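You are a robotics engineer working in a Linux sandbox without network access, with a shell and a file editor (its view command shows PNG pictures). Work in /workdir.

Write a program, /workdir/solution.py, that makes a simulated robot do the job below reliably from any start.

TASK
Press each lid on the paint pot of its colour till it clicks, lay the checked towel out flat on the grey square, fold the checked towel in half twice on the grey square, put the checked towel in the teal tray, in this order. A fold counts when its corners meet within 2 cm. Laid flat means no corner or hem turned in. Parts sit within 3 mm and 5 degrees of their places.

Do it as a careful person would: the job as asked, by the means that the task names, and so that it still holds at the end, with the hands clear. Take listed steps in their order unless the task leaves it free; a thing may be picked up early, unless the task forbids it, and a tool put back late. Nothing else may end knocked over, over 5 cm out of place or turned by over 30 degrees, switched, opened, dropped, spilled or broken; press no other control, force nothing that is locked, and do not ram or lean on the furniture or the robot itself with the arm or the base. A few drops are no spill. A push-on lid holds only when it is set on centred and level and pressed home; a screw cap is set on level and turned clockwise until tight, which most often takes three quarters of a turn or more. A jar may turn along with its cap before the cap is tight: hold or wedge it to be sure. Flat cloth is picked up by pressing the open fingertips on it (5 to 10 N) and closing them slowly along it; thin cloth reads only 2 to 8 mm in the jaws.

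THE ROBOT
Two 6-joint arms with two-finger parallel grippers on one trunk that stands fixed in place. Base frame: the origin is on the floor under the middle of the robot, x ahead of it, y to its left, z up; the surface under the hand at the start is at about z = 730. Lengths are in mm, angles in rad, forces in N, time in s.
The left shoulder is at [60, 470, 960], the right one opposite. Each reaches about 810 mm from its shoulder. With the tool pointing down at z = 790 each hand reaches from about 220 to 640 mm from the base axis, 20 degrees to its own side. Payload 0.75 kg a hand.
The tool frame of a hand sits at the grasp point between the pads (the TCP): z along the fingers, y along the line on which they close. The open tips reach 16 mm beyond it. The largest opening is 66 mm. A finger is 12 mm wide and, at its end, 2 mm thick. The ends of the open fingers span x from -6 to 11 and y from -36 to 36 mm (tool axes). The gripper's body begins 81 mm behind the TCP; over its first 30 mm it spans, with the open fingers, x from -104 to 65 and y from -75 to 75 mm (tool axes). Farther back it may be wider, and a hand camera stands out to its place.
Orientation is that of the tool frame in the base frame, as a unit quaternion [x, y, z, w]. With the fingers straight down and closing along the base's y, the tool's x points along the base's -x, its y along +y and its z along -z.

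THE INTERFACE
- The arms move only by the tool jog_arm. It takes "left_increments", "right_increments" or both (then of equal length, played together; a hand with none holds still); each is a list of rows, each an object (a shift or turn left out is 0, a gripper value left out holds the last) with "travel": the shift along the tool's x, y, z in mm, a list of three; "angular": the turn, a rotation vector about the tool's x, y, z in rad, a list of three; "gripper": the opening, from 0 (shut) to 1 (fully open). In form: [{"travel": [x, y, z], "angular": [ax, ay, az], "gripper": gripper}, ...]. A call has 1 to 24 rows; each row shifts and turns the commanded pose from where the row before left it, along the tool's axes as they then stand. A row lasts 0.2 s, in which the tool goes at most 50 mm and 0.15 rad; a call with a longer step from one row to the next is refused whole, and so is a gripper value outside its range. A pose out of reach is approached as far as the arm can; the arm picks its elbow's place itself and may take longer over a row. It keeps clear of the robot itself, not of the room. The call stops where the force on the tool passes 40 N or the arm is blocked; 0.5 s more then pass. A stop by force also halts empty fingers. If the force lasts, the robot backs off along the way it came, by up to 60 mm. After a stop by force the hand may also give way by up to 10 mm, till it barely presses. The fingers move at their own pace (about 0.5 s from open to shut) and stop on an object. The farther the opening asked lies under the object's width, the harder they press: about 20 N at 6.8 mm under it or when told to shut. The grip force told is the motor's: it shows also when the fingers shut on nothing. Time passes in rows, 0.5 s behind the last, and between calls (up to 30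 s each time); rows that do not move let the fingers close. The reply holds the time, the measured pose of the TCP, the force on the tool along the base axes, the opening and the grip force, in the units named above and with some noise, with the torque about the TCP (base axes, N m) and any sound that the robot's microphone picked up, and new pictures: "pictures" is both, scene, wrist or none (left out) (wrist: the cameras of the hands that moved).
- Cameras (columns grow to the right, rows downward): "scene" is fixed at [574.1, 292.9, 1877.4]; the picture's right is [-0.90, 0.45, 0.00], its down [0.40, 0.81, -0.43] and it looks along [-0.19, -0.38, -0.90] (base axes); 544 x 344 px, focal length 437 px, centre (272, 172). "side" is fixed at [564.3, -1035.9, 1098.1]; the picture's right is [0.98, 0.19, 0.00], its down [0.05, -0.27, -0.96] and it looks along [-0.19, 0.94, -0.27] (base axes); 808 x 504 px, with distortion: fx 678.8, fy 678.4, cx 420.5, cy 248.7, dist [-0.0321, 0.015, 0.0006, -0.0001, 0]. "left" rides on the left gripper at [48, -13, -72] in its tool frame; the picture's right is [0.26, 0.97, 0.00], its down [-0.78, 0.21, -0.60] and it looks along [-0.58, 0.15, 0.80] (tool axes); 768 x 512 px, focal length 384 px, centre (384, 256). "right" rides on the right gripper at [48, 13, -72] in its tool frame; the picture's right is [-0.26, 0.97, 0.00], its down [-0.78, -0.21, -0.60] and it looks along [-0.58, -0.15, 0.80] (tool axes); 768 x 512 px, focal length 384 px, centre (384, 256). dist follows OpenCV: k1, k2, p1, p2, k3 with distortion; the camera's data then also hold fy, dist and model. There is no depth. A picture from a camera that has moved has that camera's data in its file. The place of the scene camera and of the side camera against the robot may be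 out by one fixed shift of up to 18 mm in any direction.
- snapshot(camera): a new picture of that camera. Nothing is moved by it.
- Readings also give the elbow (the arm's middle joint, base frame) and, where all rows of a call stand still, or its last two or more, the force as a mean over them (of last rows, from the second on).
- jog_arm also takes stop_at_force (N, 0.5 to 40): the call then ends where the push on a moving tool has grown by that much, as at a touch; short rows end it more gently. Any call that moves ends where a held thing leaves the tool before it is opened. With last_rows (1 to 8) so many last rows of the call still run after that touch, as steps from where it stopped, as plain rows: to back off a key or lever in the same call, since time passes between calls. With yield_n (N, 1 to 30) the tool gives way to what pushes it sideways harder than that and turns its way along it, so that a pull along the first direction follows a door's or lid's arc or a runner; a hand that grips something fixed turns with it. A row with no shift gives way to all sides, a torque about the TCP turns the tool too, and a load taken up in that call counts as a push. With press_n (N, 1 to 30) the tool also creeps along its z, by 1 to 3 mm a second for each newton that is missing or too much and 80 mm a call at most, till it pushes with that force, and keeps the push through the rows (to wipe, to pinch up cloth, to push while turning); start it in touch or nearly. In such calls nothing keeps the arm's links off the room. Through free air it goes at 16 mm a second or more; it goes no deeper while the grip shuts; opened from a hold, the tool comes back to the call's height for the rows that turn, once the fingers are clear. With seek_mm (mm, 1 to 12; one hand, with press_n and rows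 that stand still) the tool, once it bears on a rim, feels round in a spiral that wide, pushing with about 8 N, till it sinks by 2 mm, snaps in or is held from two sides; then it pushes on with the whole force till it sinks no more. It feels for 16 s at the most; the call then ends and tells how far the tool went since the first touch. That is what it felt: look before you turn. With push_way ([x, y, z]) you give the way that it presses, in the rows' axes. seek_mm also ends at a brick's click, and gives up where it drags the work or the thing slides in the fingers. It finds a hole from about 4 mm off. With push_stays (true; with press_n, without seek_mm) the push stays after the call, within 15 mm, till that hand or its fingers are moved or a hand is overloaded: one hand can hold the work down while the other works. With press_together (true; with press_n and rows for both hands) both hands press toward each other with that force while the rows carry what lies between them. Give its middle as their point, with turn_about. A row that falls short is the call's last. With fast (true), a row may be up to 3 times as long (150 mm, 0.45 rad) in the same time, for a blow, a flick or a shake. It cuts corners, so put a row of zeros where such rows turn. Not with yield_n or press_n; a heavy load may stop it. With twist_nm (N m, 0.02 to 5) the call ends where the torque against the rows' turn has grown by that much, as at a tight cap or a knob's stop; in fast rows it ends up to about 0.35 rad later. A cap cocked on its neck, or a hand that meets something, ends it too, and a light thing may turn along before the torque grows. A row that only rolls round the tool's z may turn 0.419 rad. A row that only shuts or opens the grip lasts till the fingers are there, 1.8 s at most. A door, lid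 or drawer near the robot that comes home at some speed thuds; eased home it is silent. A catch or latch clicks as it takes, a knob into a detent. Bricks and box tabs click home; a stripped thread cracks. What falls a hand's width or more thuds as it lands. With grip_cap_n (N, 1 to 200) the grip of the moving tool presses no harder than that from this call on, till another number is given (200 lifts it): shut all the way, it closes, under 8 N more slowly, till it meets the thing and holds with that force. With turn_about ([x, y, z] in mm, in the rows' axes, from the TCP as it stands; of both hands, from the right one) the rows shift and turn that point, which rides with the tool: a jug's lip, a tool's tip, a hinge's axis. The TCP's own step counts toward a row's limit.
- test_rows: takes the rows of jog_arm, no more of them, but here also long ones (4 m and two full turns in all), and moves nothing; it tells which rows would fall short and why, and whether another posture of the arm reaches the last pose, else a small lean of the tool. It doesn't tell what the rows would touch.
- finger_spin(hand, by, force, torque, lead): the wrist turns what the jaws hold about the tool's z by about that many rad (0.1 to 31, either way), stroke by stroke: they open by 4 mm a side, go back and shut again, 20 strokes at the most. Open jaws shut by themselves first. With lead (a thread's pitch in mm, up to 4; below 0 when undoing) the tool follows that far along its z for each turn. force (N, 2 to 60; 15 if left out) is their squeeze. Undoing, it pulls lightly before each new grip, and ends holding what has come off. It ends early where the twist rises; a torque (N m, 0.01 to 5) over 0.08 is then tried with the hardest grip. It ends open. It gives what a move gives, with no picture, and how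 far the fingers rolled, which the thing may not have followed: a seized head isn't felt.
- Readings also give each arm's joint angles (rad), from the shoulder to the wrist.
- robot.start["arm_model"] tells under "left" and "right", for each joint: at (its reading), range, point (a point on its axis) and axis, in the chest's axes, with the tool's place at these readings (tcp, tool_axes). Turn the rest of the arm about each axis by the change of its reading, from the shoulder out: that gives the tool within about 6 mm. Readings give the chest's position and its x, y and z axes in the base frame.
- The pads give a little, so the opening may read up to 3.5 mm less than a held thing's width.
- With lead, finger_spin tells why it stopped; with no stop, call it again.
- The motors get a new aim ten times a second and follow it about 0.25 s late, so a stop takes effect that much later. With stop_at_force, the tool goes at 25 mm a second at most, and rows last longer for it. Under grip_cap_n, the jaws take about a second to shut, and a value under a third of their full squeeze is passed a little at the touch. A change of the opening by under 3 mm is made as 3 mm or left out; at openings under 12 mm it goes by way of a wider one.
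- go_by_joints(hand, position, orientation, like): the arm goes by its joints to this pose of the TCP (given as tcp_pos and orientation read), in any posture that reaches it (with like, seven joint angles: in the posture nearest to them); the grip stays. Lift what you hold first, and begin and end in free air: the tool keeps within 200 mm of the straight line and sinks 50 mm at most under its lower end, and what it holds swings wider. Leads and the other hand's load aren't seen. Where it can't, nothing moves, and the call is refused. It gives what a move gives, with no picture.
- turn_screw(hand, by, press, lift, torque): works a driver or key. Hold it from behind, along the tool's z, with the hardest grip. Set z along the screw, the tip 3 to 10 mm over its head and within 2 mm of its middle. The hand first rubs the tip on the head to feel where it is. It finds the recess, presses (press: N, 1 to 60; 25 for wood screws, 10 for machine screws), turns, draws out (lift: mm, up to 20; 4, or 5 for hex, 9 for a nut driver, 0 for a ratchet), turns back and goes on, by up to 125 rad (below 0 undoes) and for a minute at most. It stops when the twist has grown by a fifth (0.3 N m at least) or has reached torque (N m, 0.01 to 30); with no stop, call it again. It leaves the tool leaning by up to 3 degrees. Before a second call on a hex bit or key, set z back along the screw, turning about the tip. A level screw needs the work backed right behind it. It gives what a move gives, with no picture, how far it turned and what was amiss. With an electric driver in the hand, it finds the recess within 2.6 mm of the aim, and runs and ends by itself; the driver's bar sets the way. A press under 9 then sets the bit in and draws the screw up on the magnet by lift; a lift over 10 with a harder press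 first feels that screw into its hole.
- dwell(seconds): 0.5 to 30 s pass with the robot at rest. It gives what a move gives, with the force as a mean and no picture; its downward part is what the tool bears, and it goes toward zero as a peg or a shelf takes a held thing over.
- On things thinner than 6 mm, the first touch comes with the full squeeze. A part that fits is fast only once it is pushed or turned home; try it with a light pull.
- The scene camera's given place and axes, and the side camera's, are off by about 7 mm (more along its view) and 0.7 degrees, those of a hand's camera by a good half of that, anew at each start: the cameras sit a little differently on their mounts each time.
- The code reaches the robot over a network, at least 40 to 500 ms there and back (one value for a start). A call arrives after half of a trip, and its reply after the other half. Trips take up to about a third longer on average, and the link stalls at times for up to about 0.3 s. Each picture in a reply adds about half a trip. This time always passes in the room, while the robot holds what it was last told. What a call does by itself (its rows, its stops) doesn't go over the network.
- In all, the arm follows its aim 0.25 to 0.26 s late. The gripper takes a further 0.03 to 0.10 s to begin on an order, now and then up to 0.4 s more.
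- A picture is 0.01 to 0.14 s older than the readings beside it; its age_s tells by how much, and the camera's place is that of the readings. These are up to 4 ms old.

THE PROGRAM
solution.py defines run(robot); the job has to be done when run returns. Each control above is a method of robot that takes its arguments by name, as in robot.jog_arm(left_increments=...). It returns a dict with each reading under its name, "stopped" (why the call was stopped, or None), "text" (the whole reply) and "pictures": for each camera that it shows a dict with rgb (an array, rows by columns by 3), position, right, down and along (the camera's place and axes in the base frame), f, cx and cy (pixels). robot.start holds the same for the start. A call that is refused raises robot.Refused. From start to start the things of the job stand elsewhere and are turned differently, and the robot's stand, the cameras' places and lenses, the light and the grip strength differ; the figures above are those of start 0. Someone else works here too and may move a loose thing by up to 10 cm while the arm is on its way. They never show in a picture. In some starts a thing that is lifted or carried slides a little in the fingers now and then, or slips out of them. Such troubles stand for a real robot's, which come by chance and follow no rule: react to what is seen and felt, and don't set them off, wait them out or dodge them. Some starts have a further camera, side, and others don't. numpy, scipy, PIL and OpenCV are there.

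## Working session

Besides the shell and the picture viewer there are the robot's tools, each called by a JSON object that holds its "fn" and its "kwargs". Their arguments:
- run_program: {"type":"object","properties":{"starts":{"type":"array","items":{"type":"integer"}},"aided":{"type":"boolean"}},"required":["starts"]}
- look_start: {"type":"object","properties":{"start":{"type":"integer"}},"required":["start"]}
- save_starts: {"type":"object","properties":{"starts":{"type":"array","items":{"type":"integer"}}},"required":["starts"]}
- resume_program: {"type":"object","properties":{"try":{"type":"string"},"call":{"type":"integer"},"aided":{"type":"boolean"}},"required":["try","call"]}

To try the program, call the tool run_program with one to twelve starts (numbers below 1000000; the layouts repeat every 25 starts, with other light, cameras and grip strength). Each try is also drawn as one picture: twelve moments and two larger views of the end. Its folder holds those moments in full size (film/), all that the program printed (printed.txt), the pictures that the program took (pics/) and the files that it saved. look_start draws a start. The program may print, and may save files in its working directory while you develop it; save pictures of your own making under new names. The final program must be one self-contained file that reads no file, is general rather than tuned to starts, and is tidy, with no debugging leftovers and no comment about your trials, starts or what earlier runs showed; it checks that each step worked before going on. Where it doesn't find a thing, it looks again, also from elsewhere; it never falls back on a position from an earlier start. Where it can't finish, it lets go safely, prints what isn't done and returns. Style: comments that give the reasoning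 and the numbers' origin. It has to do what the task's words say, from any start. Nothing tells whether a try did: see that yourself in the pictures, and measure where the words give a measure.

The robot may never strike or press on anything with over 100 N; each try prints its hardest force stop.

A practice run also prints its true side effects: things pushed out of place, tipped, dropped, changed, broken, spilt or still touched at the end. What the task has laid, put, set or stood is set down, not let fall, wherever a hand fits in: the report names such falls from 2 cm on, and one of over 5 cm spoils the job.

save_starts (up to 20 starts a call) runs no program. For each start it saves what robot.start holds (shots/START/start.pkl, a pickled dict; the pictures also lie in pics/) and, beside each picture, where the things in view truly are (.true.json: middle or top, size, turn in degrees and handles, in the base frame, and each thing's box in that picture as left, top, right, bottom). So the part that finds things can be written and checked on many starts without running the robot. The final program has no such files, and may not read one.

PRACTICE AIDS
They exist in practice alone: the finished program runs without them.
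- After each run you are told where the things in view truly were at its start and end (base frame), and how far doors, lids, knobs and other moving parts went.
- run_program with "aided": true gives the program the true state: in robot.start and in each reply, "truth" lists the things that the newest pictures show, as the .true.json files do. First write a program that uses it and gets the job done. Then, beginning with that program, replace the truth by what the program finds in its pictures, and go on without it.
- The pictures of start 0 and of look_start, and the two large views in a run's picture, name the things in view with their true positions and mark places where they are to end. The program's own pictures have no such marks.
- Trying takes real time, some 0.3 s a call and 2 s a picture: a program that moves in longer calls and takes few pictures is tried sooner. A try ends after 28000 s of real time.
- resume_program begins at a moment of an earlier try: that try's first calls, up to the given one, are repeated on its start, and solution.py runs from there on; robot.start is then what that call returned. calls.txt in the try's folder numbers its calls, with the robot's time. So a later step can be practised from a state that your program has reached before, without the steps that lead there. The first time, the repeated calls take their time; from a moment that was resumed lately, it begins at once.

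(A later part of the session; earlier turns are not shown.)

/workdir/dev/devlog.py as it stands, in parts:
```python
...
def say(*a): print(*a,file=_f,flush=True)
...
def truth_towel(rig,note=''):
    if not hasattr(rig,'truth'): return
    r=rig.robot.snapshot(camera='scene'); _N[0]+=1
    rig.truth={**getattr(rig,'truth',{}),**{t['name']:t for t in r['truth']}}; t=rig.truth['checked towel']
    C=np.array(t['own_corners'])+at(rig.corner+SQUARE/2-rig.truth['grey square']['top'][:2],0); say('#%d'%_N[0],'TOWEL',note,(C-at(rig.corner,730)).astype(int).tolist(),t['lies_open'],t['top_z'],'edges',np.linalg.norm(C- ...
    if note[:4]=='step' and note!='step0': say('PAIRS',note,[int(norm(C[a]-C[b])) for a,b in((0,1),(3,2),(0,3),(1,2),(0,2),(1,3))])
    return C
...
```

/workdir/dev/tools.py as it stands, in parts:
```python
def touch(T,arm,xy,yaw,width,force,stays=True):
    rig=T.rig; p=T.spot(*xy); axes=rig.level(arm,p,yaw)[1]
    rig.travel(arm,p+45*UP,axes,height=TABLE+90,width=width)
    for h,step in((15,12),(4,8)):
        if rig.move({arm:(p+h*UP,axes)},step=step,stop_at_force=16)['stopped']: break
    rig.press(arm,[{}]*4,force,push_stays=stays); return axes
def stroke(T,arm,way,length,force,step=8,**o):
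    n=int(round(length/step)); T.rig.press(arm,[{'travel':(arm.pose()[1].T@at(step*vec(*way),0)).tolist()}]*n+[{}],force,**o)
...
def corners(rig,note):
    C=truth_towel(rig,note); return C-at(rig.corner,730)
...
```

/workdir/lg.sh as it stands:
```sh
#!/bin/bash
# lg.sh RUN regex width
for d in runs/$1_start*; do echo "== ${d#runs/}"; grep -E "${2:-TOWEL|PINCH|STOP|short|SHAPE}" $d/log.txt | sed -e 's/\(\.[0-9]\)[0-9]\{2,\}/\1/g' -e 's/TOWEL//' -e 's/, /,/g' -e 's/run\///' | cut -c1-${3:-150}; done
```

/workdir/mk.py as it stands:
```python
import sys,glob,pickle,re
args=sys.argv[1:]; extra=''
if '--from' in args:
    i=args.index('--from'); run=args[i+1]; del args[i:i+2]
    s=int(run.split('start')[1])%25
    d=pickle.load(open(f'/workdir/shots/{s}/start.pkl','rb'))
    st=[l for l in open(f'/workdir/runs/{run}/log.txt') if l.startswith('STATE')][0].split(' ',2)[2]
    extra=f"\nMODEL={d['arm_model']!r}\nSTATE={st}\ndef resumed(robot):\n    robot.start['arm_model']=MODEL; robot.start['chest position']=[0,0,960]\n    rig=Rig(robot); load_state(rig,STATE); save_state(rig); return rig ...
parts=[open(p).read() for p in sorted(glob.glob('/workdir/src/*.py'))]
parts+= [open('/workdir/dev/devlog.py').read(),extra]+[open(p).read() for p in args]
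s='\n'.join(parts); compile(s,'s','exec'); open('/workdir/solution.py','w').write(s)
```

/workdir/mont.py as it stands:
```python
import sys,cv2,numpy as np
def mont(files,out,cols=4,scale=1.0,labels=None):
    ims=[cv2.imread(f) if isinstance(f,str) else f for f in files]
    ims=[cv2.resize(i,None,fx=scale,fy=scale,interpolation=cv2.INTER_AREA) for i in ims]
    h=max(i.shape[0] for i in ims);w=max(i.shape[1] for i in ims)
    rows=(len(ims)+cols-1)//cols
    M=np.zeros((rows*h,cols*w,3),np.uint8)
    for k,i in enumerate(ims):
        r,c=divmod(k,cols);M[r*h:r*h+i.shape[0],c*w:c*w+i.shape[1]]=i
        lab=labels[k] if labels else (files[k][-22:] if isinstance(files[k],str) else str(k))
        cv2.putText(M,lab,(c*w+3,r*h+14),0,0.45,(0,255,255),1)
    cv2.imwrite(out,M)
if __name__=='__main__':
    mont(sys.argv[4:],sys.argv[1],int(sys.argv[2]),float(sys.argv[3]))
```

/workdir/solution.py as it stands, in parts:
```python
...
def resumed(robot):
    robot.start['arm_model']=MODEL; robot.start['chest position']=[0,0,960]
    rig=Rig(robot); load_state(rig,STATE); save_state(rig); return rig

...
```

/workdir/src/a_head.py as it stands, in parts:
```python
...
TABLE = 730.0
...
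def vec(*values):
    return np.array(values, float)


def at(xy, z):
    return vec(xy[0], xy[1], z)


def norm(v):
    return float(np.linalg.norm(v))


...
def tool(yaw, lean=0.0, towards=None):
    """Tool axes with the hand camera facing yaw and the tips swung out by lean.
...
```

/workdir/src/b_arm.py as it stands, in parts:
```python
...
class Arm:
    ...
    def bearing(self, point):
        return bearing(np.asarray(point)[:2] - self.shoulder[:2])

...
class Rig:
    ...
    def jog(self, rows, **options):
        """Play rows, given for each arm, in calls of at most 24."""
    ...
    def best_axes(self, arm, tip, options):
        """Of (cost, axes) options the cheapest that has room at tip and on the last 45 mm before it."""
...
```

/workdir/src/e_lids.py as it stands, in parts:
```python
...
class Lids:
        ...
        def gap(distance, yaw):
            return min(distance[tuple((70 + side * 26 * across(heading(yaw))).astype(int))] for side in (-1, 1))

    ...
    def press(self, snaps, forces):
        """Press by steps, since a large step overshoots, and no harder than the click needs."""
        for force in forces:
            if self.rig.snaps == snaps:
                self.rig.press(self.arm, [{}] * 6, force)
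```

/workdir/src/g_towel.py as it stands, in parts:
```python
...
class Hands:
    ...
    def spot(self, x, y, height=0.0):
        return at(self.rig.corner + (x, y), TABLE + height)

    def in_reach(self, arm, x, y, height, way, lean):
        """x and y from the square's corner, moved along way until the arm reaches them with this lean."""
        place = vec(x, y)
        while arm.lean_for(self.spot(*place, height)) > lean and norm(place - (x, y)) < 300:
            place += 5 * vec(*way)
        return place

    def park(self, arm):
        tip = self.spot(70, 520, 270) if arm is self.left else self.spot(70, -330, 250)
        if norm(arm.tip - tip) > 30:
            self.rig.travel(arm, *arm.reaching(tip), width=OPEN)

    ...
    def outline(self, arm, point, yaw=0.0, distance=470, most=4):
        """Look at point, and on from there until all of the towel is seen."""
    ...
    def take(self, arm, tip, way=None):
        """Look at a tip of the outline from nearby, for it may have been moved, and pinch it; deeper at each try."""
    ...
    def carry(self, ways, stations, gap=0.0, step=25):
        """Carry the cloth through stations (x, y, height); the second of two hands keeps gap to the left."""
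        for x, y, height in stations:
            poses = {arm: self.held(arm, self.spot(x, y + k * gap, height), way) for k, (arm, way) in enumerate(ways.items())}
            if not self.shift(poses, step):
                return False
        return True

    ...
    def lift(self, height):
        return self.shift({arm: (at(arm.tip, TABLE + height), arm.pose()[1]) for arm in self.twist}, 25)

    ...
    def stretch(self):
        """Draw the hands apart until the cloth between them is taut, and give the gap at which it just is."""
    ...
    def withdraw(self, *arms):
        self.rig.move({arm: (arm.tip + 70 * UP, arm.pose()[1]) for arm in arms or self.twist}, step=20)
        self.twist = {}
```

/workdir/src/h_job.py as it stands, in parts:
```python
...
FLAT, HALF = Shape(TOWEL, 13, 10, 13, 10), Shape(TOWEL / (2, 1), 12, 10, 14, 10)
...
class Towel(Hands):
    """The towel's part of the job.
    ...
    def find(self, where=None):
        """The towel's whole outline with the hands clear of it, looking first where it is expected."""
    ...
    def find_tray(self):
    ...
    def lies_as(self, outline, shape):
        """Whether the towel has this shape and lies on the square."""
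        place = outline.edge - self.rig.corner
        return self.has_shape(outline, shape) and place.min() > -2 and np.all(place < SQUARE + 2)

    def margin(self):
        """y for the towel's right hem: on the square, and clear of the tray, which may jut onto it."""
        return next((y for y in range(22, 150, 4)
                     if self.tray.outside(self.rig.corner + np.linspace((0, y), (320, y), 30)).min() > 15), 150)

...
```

View /workdir/tmp/m.png

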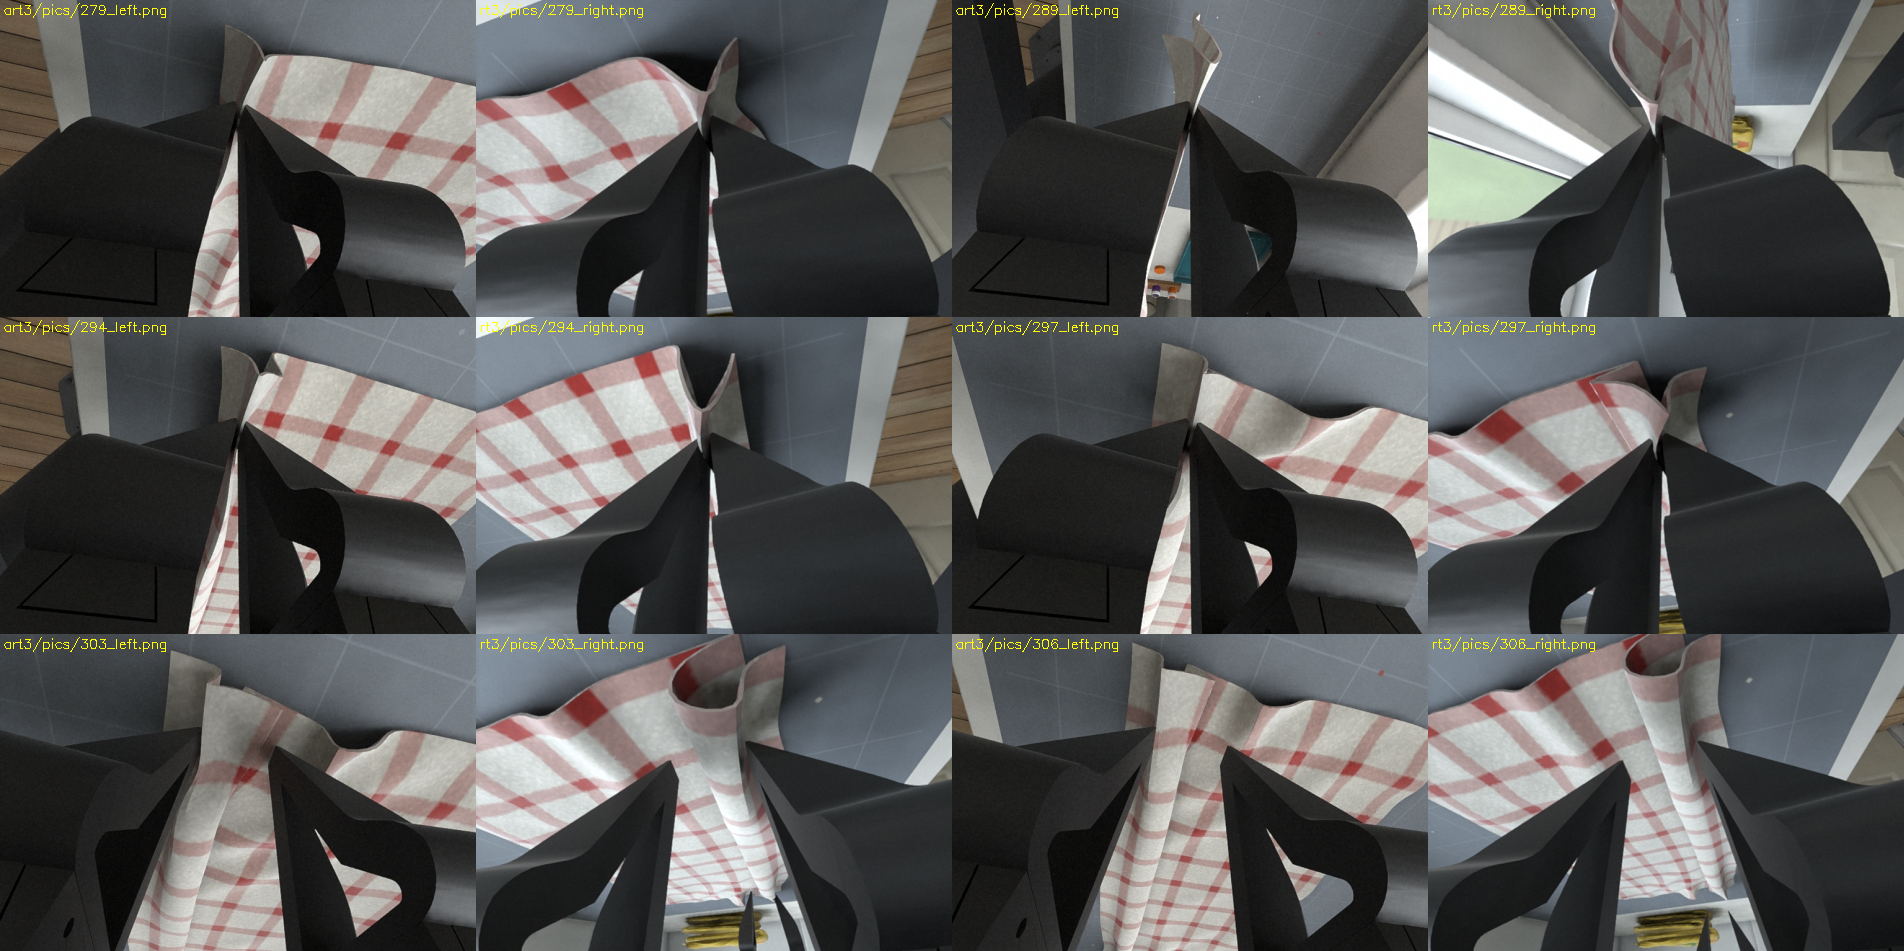

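```bash
cd /workdir; P=runs/071_start3/pics; ls runs/071_start3/o*; python3 mont.py tmp/m.png 2 1.2 $P/306_right.png $P/306_left.png $P/311_left.png $(ls runs/071_start3/o*.png | tail -1)
```

```text
runs/071_start3/o008.png
runs/071_start3/o010.png
runs/071_start3/o018.png
runs/071_start3/o060.png
```

View /workdir/tmp/m.png

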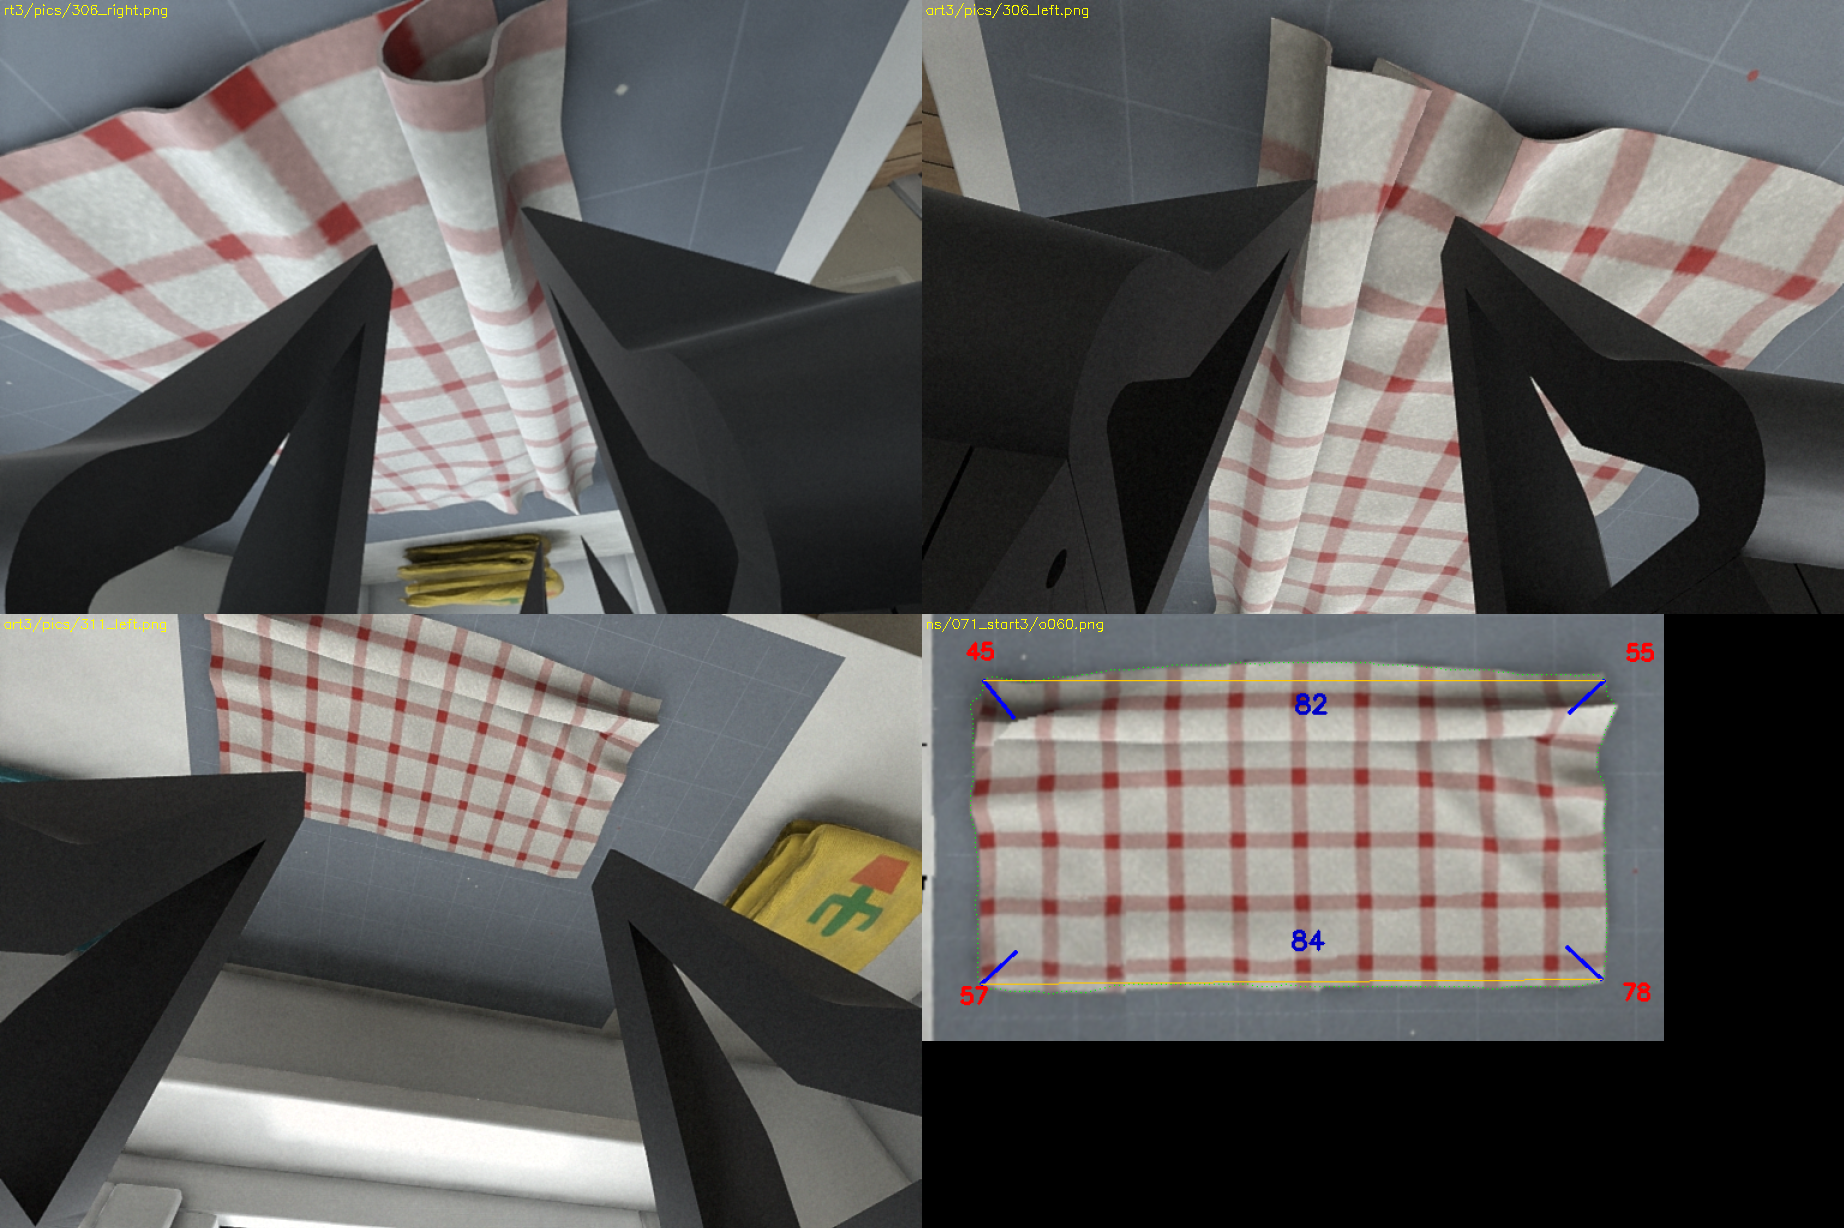

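```bash
cd /workdir; cat > dev/e41.py <<'EOF'
def pics(T,note):
    T.rig.jog({T.left:[{}],T.right:[{}]},pictures='wrist'); say('PICS',note,_N[0]); truth_towel(T.rig,note)
def hem_take(T,o,near):
    hems=[h for h in o.hems() if (h[1].point[1]>h[2].point[1])==near]; _,first,second=max(hems,key=lambda h:h[0])
    left,right=(first,second) if near else (second,first); way=bearing(left.point-right.point)
    T.park(T.right); return T.take(T.left,left,way+180) and T.take(T.right,right,way)
def lay(T,o,near,back=20,high=40,drag=50,force=8):
    rig=T.rig; L,R=T.left,T.right
    hem_take(T,o,near); ways={R:90,L:-90}; y=T.margin()+40; out=-1 if near else 1
    T.lift(120); T.carry(ways,[(170,y+15,300)],min(T.gap()-10,290)); gap=T.stretch()
    if near: start,end=T.in_reach(R,380,y,260,(-1,0),58)[0],max(60,268-rig.corner[0])
    else: start,end=-10,max(240,T.in_reach(R,280,y,0,(-1,0),40)[0])
    down=end-(25+drag)*out; over=down+back*out
    T.carry(ways,[(start,y,260),(start+0.42*(over-start),y,205),(over,y,high)],gap,20)
    T.carry(ways,[(down,y,8)],gap,10); truth_towel(rig,'down')
    rig.jog({a:[{}]*4 for a in (L,R)},press_n=force)
    rig.jog({a:T.stroke(a,vec(25*out,0),[12,25,38,50])+[{}] for a in (L,R)},press_n=force,grip_cap_n=200); pics(T,'opened')
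    rig.jog({a:T.stroke(a,vec(drag*out,s),[None]*6)+[{}] for a,s in ((L,6),(R,-6))},press_n=force-2); pics(T,'dragged')
    T.withdraw(); o=T.find((150,230)); T.lies_as(o,FLAT); return o
def run(robot):
    rig=resumed(robot); T=Towel(rig); L,R=rig.left,rig.right; T.find_tray()
    o=T.find((150,230)); o=lay(T,o,True); o=lay(T,o,False)
EOF
python3 mk.py dev/tools.py dev/e41.py --from 027_start3
```

```text
(no output)
```

{"fn": "resume_program", "kwargs": {"try": "030_start3", "call": 210, "aided": true}}

```text
start 3: the program ran to its end; ended at 582 s after 96 calls; force stops 0; side effects: none; picture: runs/072_start3/film.png
truly, at the start (base frame, mm): four-pot paint set middle [448.0, -371.0, 750.0], turned -88.0 degrees; blue paint lid middle [410.0, -449.0, 735.0], turned -44.0 degrees; yellow paint lid middle [282.0, -402.0, 735.0], turned 35.0 degrees; purple paint lid middle [263.0, -271.0, 735.0], turned -177.0 degrees; orange paint lid middle [469.0, -273.0, 735.0], turned -80.0 degrees; checked towel middle [346.0, -118.0, 747.0], its own corners [[270.0, 24.0, 749.0], [266.0, -66.0, 731.0], [480.0, -183.0, 731.0], [465.0, -134.0, 733.0]], 24% lying open; grey square top [480.0, 295.0, 730.0], turned -90.0 degrees; towel tray top [622.0, -160.0, 734.0], turned -90.0 degrees; teal tray middle [622.0, -160.0, 742.0], turned -90.0 degrees
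truly, at the end (base frame, mm): four-pot paint set middle [448.0, -371.0, 750.0], turned -88.0 degrees; blue paint lid middle [410.0, -449.0, 735.0], turned -44.0 degrees; yellow paint lid middle [282.0, -402.0, 735.0], turned 35.0 degrees; purple paint lid middle [263.0, -271.0, 735.0], turned -177.0 degrees; orange paint lid middle [469.0, -273.0, 735.0], turned -80.0 degrees; checked towel middle [434.0, 235.0, 734.0], its own corners [[300.0, 50.0, 736.0], [459.0, 48.0, 738.0], [518.0, 426.0, 744.0], [350.0, 438.0, 742.0]], 68% lying open; grey square top [480.0, 295.0, 730.0], turned -90.0 degrees; towel tray top [622.0, -160.0, 734.0], turned -90.0 degrees; teal tray middle [622.0, -160.0, 742.0], turned -90.0 degrees
```

```bash
cd /workdir; ./lg.sh 072 'TOWEL|PINCH|STOP|short|SHAPE|PICS|dict|TAUT|lay/jog|lay l|lay r' 170; ls runs/072_start3/pics | grep png | tr '\n' ' '; ls runs/072_start3/o*
```

```text
== 072_start3
PINCH left [ 64.9 375.4] twist 0 2.4 17.0
PINCH right [66.7 55.9] twist 0 2.4 16.1
TAUT 339 [ 8.7  8.5  8.6 13.2 18.1]
#36  down [[112,35,1],[274,34,1],[267,429,1],[120,413,21]] 0.61 760.0 edges [162.  394.1 149.2 377.6]
#37 lay l t=479/203 [359.8 404.7 733.2] roll 0.6 lean 1 F [-6  0 17] w 2.4 16.7 
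#37 lay r t=479/203 [360.6  90.  745.5] roll -0.6 lean 25 F [-4 -5  2] w 2.4 16.8 
#38 lay l t=481/207 [344.  402.4 733.8] roll 1.2 lean 1 F [ 6  0 12] w 49.4 0.0 
#38 lay r t=481/207 [339.5  95.2 734.1] roll -0.8 lean 25 F [2 1 4] w 50.2 0.8 
PICS opened 39
#40  opened [[106,45,1],[272,51,1],[225,441,1],[80,409,17]] 0.6 763.0 edges [166.1 391.8 149.3 364.3]
#41 lay l t=484/220 [292.  401.3 733.8] roll 0.8 lean 1 F [6 0 8] w 49.4 0.0 
#41 lay r t=484/220 [303.4  95.7 734.1] roll -1.6 lean 27 F [9 2 8] w 49.4 0.0 
PICS dragged 42
#43  dragged [[71,43,1],[236,59,1],[170,446,1],[28,408,17]] 0.6 763.0 edges [165.8 391.6 147.9 366.9]
PINCH left [151.7 404.5] twist 0 2.4 16.2
PINCH right [191.   92.1] twist -30 2.4 16.8
TAUT 330 [ 8.1  7.3 12.1 17.7]
#80  down [[73,11,6],[213,37,17],[226,408,13],[53,391,15]] 0.61 758.0 edges [142.8 370.2 173.8 379.6]
#81 lay l t=561/403 [430.4 397.1 732.2] roll 0.6 lean 1 F [-4  2 16] w 2.4 15.9 
#81 lay r t=561/403 [436.2  94.4 755.2] roll -0.2 lean 33 F [-4 -6  2] w 2.4 17.6 
#82 lay l t=562/409 [452.7 397.7 732.1] roll 0.7 lean 1 F [-5 -1  9] w 49.1 0.1 
#82 lay r t=562/409 [462.9 101.2 742.9] roll -0.4 lean 33 F [-6 -7  3] w 50.2 0.1 
PICS opened 83
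#84  opened [[70,23,6],[224,35,9],[271,409,12],[103,415,14]] 0.65 758.0 edges [154.5 376.  168.1 392.5]
#85 lay l t=565/420 [468.2 401.  732.2] roll 0.7 lean 1 F [-4  0  8] w 49.4 0.1  right hand out of reach,approached as far as the arm can: row 2 (row 2: joint 2 at its en
#85 lay r t=565/420 [474.6 100.3 738.7] roll -0.4 lean 32 F [-6 -8  2] w 50.2 0.1  right hand out of reach,approached as far as the arm can: row 2 (row 2: joint 2 at its 
PICS dragged 86
#87  dragged [[70,34,6],[232,34,10],[287,412,12],[120,423,13]] 0.68 758.0 edges [162.  381.  167.4 391.3]
253_left.png 254_scene.png 256_left.png 258_left.png 260_left.png 262_left.png 264_left.png 273_right.png 292_scene.png 295_left.png 295_right.png 296_scene.png 298_left.png 298_right.png 299_scene.png 303_left.png 305_left.png 307_left.png 309_left.png 311_left.png 320_right.png 338_scene.png 341_left.png 341_right.png 342_scene.png 344_left.png 344_right.png 345_scene.png 349_left.png 351_left.png 353_left.png runs/072_start3/o008.png
runs/072_start3/o010.png
runs/072_start3/o018.png
runs/072_start3/o053.png
runs/072_start3/o055.png
runs/072_start3/o063.png
runs/072_start3/o095.png
```

```bash
cd /workdir; P=runs/072_start3/pics; python3 mont.py tmp/m.png 3 0.8 $P/295_left.png $P/295_right.png runs/072_start3/o053.png $P/341_left.png $P/341_right.png runs/072_start3/o095.png; grep -E "^#(3[0-9]|7[5-9]|80) " runs/072_start3/log.txt | cut -c1-150
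```

```text
#30 run/lay/stretch l t=467/165 [ 392.8  408.8 1027.9] roll -0.8 lean 1 F [ 4 -4  2] w 2.4 16.5 
#30 run/lay/stretch r t=467/165 [ 388.7   74.2 1030.6] roll -17.8 lean 38 F [4 9 2] w 2.4 16.6 
#31 run/lay/stretch l t=468/168 [ 391.9  410.2 1028.1] roll -0.6 lean 1 F [ 4 -7  2] w 2.4 16.6 
#31 run/lay/stretch r t=468/168 [ 384.7   70.9 1031. ] roll -17.8 lean 38 F [ 3 11  1] w 2.4 16.6 
#32 lay/carry/shift r t=471/178 [560.8  77.6 986.6] roll -34.0 lean 57 F [-5 -5 -1] w 2.4 17.0 
#32 lay/carry/shift l t=471/178 [558.7 412.9 982.9] roll -0.2 lean 1 F [-6 -1 -3] w 2.4 16.7 
#33 lay/carry/shift r t=473/183 [469.2  81.5 943.6] roll -21.4 lean 37 F [-4 -5 -2] w 2.4 16.0 
#33 lay/carry/shift l t=473/183 [466.1 412.6 938.5] roll -0.2 lean 0 F [5 0 0] w 2.4 16.4 
#34 lay/carry/shift r t=476/192 [338.3  78.6 764.4] roll -5.0 lean 11 F [-2 -7  0] w 2.4 16.8 
#34 lay/carry/shift l t=476/192 [338.5 407.2 772.6] roll 0.4 lean 0 F [1 0 1] w 2.4 16.6 
#35 lay/carry/shift r t=478/197 [356.4  82.6 738.5] roll -0.0 lean 24 F [ 3  6 -1] w 2.4 17.1 
#35 lay/carry/shift l t=478/197 [357.5 405.5 737.4] roll 0.4 lean 0 F [-3  0  3] w 2.4 17.1 
#36 TOWEL down [[112, 35, 1], [274, 34, 1], [267, 429, 1], [120, 413, 21]] 0.61 760.0 edges [162.  394.1 149.2 377.6]
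#37 run/lay l t=479/203 [359.8 404.7 733.2] roll 0.6 lean 1 F [-6  0 17] w 2.4 16.7 
#37 run/lay r t=479/203 [360.6  90.  745.5] roll -0.6 lean 25 F [-4 -5  2] w 2.4 16.8 
#38 run/lay l t=481/207 [344.  402.4 733.8] roll 1.2 lean 1 F [ 6  0 12] w 49.4 0.0 
#38 run/lay r t=481/207 [339.5  95.2 734.1] roll -0.8 lean 25 F [2 1 4] w 50.2 0.8 
#39 run/lay/pics l t=482/211 [343.9 402.4 733.8] roll 1.2 lean 1 F [ 8  1 12] w 49.1 0.1 
#39 run/lay/pics r t=482/211 [339.2  95.3 734.1] roll -0.7 lean 25 F [2 1 3] w 50.2 0.5 
#75 run/lay/stretch l t=550/370 [ 392.1  404.9 1029.4] roll -0.3 lean 1 F [ 4 -6  1] w 2.4 16.1 
#75 run/lay/stretch r t=550/370 [ 384.1   75.5 1033.1] roll 0.3 lean 39 F [ 4 11  2] w 2.4 16.4 
#76 lay/carry/shift r t=552/377 [219.3  80.3 987.5] roll 2.2 lean 12 F [-1 -6 -3] w 2.4 17.4 
#76 lay/carry/shift l t=552/377 [213.6 402.  991.7] roll 0.6 lean 1 F [ 3 -2  0] w 2.4 16.3 
#77 lay/carry/shift r t=554/383 [309.4  79.7 934.9] roll 1.5 lean 15 F [-3 -5 -2] w 2.4 16.8 
#77 lay/carry/shift l t=554/383 [308.6 397.8 931.2] roll -0.5 lean 1 F [-2  1 -1] w 2.4 16.6 
#78 lay/carry/shift r t=557/391 [446.5  83.3 767.7] roll -1.8 lean 26 F [-5 -7  1] w 2.4 16.6 
#78 lay/carry/shift l t=557/391 [446.4 397.5 769.7] roll -0.8 lean 1 F [-4  0  1] w 2.4 16.0 
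#79 lay/carry/shift r t=559/397 [429.2  83.5 740.8] roll 0.0 lean 30 F [ 5  6 -2] w 2.4 16.6 
#79 lay/carry/shift l t=559/397 [429.5 398.1 737.5] roll 0.2 lean 0 F [1 1 2] w 2.4 16.5 
#80 TOWEL down [[73, 11, 6], [213, 37, 17], [226, 408, 13], [53, 391, 15]] 0.61 758.0 edges [142.8 370.2 173.8 379.6]
```

View /workdir/tmp/m.png

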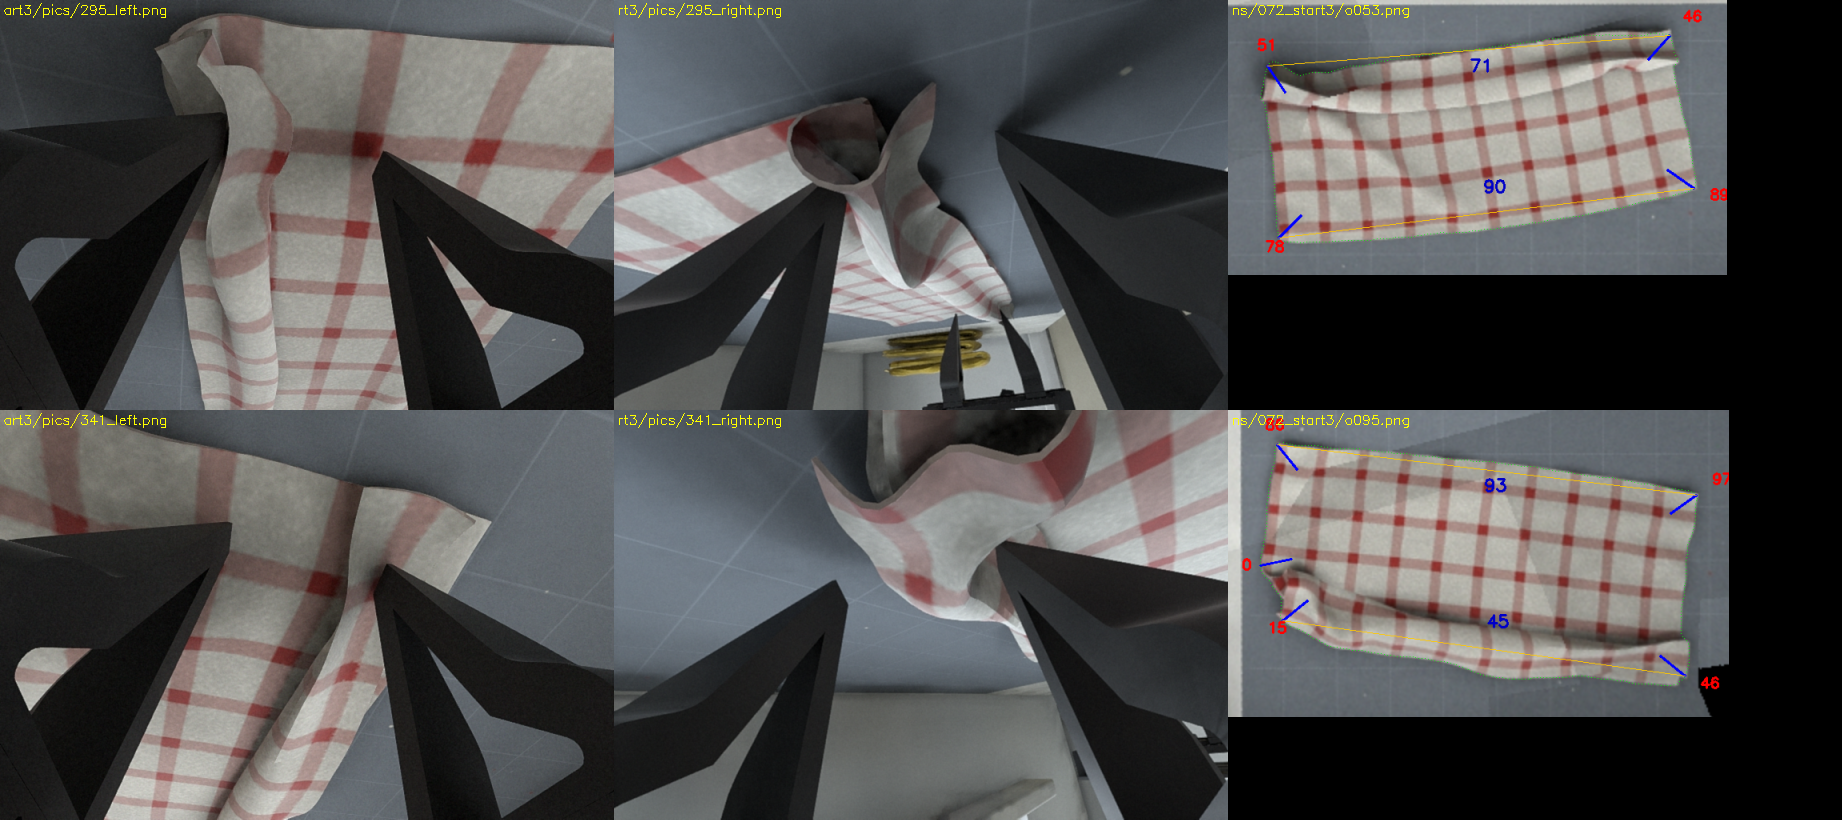

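```bash
cd /workdir; cat >> dev/tools.py <<'EOF'
def pics(T,note):
    T.rig.jog({T.left:[{}],T.right:[{}]},pictures='wrist'); say('PICS',note,_N[0]); return corners(T.rig,note)
def hem_take(T,o,near):
    hems=[h for h in o.hems() if (h[1].point[1]>h[2].point[1])==near]; _,first,second=max(hems,key=lambda h:h[0])
    left,right=(first,second) if near else (second,first); way=bearing(left.point-right.point)
    T.park(T.right); return T.take(T.left,left,way+180) and T.take(T.right,right,way)
def drag1(T,arm,xy,shift,force=6,opening=66):
    p=T.spot(*xy); axes=T.rig.best_axes(arm,at(p[:2]+shift/2,TABLE),[(abs(l),tool(bearing(shift)+k,l)) for l in range(-45,46,3) for k in (0,180)])
    T.touch(arm,p[:2],axes,opening,force); T.rig.press(arm,T.stroke(arm,shift,[None]*int(2+norm(shift)/12))+[{}],force); T.withdraw(arm)
EOF
cat > dev/e42.py <<'EOF'
def run(robot):
    rig=resumed(robot); T=Towel(rig); L,R=rig.left,rig.right; T.find_tray()
    o=T.outline(L,T.spot(170,220),0,470,2)
    hem_take(T,o,True); ways={R:90,L:-90}; y=T.margin()+40
    T.lift(120); T.carry(ways,[(170,y+15,300)],min(T.gap()-10,290)); gap=T.stretch()+7
    start=T.in_reach(R,380,y,245,(-1,0),58)[0]; over=48
    T.carry(ways,[(start,y,245),(start-75,y,205),(over,y,34)],gap,20); corners(rig,'over')
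    T.carry(ways,[(over+16,y,8)],gap,10); pics(T,'down')
    for arm,s in ((L,4),(R,-4)):
        rig.press(arm,[{}]*3,7); rig.press(arm,T.stroke(arm,vec(-25,s),[12,25,38,50,None])+[{}],7,push_stays=True,grip_cap_n=200)
    pics(T,'opened'); T.withdraw(); T.park(R)
    o=T.outline(L,T.spot(150,220),0,470,1); C=corners(rig,'free')[:,:2]
    C=C[C[:,0].argsort()]; drag1(T,L,C[2:].mean(0)-(22,0),vec(90,0)); C=corners(rig,'far drag')[:,:2]
    o=T.outline(L,T.spot(220,220),0,470,1)
    C=C[C[:,0].argsort()]; drag1(T,L,C[:2].mean(0)+(10,0),vec(-70,0)); C=corners(rig,'near drag')[:,:2]
    o=T.outline(L,T.spot(170,220),0,470,1); T.lies_as(o,FLAT)
EOF
python3 mk.py dev/tools.py dev/e42.py --from 027_start3
```

```text
(no output)
```

{"fn": "resume_program", "kwargs": {"try": "030_start3", "call": 210, "aided": true}}

```text
start 3: the program ran to its end; ended at 521 s after 64 calls; force stops 0; side effects: none; picture: runs/073_start3/film.png
truly, at the start (base frame, mm): four-pot paint set middle [448.0, -371.0, 750.0], turned -88.0 degrees; blue paint lid middle [410.0, -449.0, 735.0], turned -44.0 degrees; yellow paint lid middle [282.0, -402.0, 735.0], turned 35.0 degrees; purple paint lid middle [263.0, -271.0, 735.0], turned -177.0 degrees; orange paint lid middle [469.0, -273.0, 735.0], turned -80.0 degrees; checked towel middle [346.0, -118.0, 747.0], its own corners [[270.0, 24.0, 749.0], [266.0, -66.0, 731.0], [480.0, -183.0, 731.0], [465.0, -134.0, 733.0]], 24% lying open; grey square top [480.0, 295.0, 730.0], turned -90.0 degrees; towel tray top [622.0, -160.0, 734.0], turned -90.0 degrees; teal tray middle [622.0, -160.0, 742.0], turned -90.0 degrees
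truly, at the end (base frame, mm): four-pot paint set middle [448.0, -371.0, 750.0], turned -88.0 degrees; blue paint lid middle [410.0, -449.0, 735.0], turned -44.0 degrees; yellow paint lid middle [282.0, -402.0, 735.0], turned 35.0 degrees; purple paint lid middle [263.0, -271.0, 735.0], turned -177.0 degrees; orange paint lid middle [469.0, -273.0, 735.0], turned -80.0 degrees; checked towel middle [389.0, 237.0, 732.0], its own corners [[258.0, 40.0, 734.0], [524.0, 47.0, 731.0], [521.0, 434.0, 731.0], [255.0, 430.0, 732.0]], 99% lying open; grey square top [480.0, 295.0, 730.0], turned -90.0 degrees; towel tray top [622.0, -160.0, 734.0], turned -90.0 degrees; teal tray middle [622.0, -160.0, 742.0], turned -90.0 degrees
```

```bash
cd /workdir; ./lg.sh 073 'TOWEL|PINCH|STOP|short|SHAPE|PICS|dict|TAUT|run/press|run/carry|drag1/press' 170; P=runs/073_start3; python3 mont.py tmp/m.png 4 0.62 $(ls $P/pics/*_right.png | tail -2 | sed 's/\(.*\)_right.png/\1_left.png \1_right.png/') $(ls $P/o*.png | tail -3)
```

```text
== 073_start3
PINCH left [ 63.4 376.4] twist 0 2.4 16.2
PINCH right [64.9 52.4] twist 0 2.4 17.0
#22 carry/shift r t=456/103 [ 391.4   95.6 1024.8] roll -17.3 lean 38 F [ 1  0 -2] w 2.4 16.5 
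#22 carry/shift l t=456/103 [ 391.6  385.6 1027.1] roll -0.3 lean 0 F [-3  0 -1] w 2.4 16.8 
TAUT 341 [ 9.2  9.1  7.3 10.5 16.5]
#28 carry/shift r t=464/124 [562.   80.1 969.5] roll -34.3 lean 57 F [-6 -4 -1] w 2.4 17.1 
#28 carry/shift l t=464/124 [563.6 419.6 970. ] roll -0.2 lean 0 F [-7 -2 -2] w 2.4 16.7 
#29 carry/shift r t=466/130 [490.4  79.5 941.3] roll -23.2 lean 40 F [-3 -3 -1] w 2.4 16.6 
#29 carry/shift l t=466/130 [488.1 418.  938.5] roll -0.3 lean 0 F [ 5 -2  0] w 2.4 16.3 
#30 carry/shift r t=469/143 [275.2  83.  761.8] roll -1.9 lean 3 F [-4 -6  1] w 2.4 16.6 
#30 carry/shift l t=469/143 [275.1 418.5 765. ] roll 0.9 lean 1 F [ 0 -2  3] w 2.4 16.4 
#31  over [[38,31,19],[266,35,1],[268,426,1],[36,428,22]] 0.85 780.0 edges [228.7 390.  233.  396. ]
#32 carry/shift r t=471/151 [285.   80.1 736.8] roll 0.2 lean 15 F [ 3  7 -1] w 2.4 16.7 
#32 carry/shift l t=471/151 [285.8 414.7 738.2] roll 0.1 lean 0 F [-2 -1  3] w 2.4 16.4 
PICS down 33
#34  down [[40,34,1],[265,35,1],[267,427,1],[46,426,1]] 0.82 756.0 edges [225. 391. 221. 391.]
#35 press l t=474/169 [286.8 413.9 733.4] roll 0.2 lean 0 F [-2 -2  4] w 2.4 16.2 
#36 press l t=476/180 [271.2 413.6 732.1] roll 1.5 lean 2 F [ 6  0 10] w 49.1 0.1 
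#37 press r t=477/186 [288.   81.1 738.5] roll -0.2 lean 15 F [0 1 0] w 2.4 16.3 
#38 press r t=479/195 [271.4  82.1 733.9] roll -0.8 lean 17 F [3 2 6] w 50.0 0.0 
PICS opened 39
#40  opened [[11,30,1],[265,35,1],[266,427,1],[7,421,3]] 0.96 751.0 edges [254.  391.  259.1 390. ]
#45  free [[4,27,3],[265,35,1],[266,427,1],[4,422,2]] 0.97 747.0 edges [261.1 391.  262.  394. ]
#50 drag1/press l t=500/244 [557.4 254.2 731.4] roll -0.0 lean 1 F [-8  2  8] w 65.9 0.0 
#52  far drag [[89,34,6],[354,38,1],[352,430,1],[82,418,2]] 0.99 739.0 edges [265.1 391.  270.3 383.1]
#59 drag1/press l t=515/276 [253.2 238.6 732.2] roll -0.5 lean 1 F [ 5 -1  9] w 65.9 0.6 
#61  near drag [[28,24,4],[294,31,1],[291,419,1],[25,415,2]] 0.99 741.0 edges [266.1 387.  266.  390. ]
```

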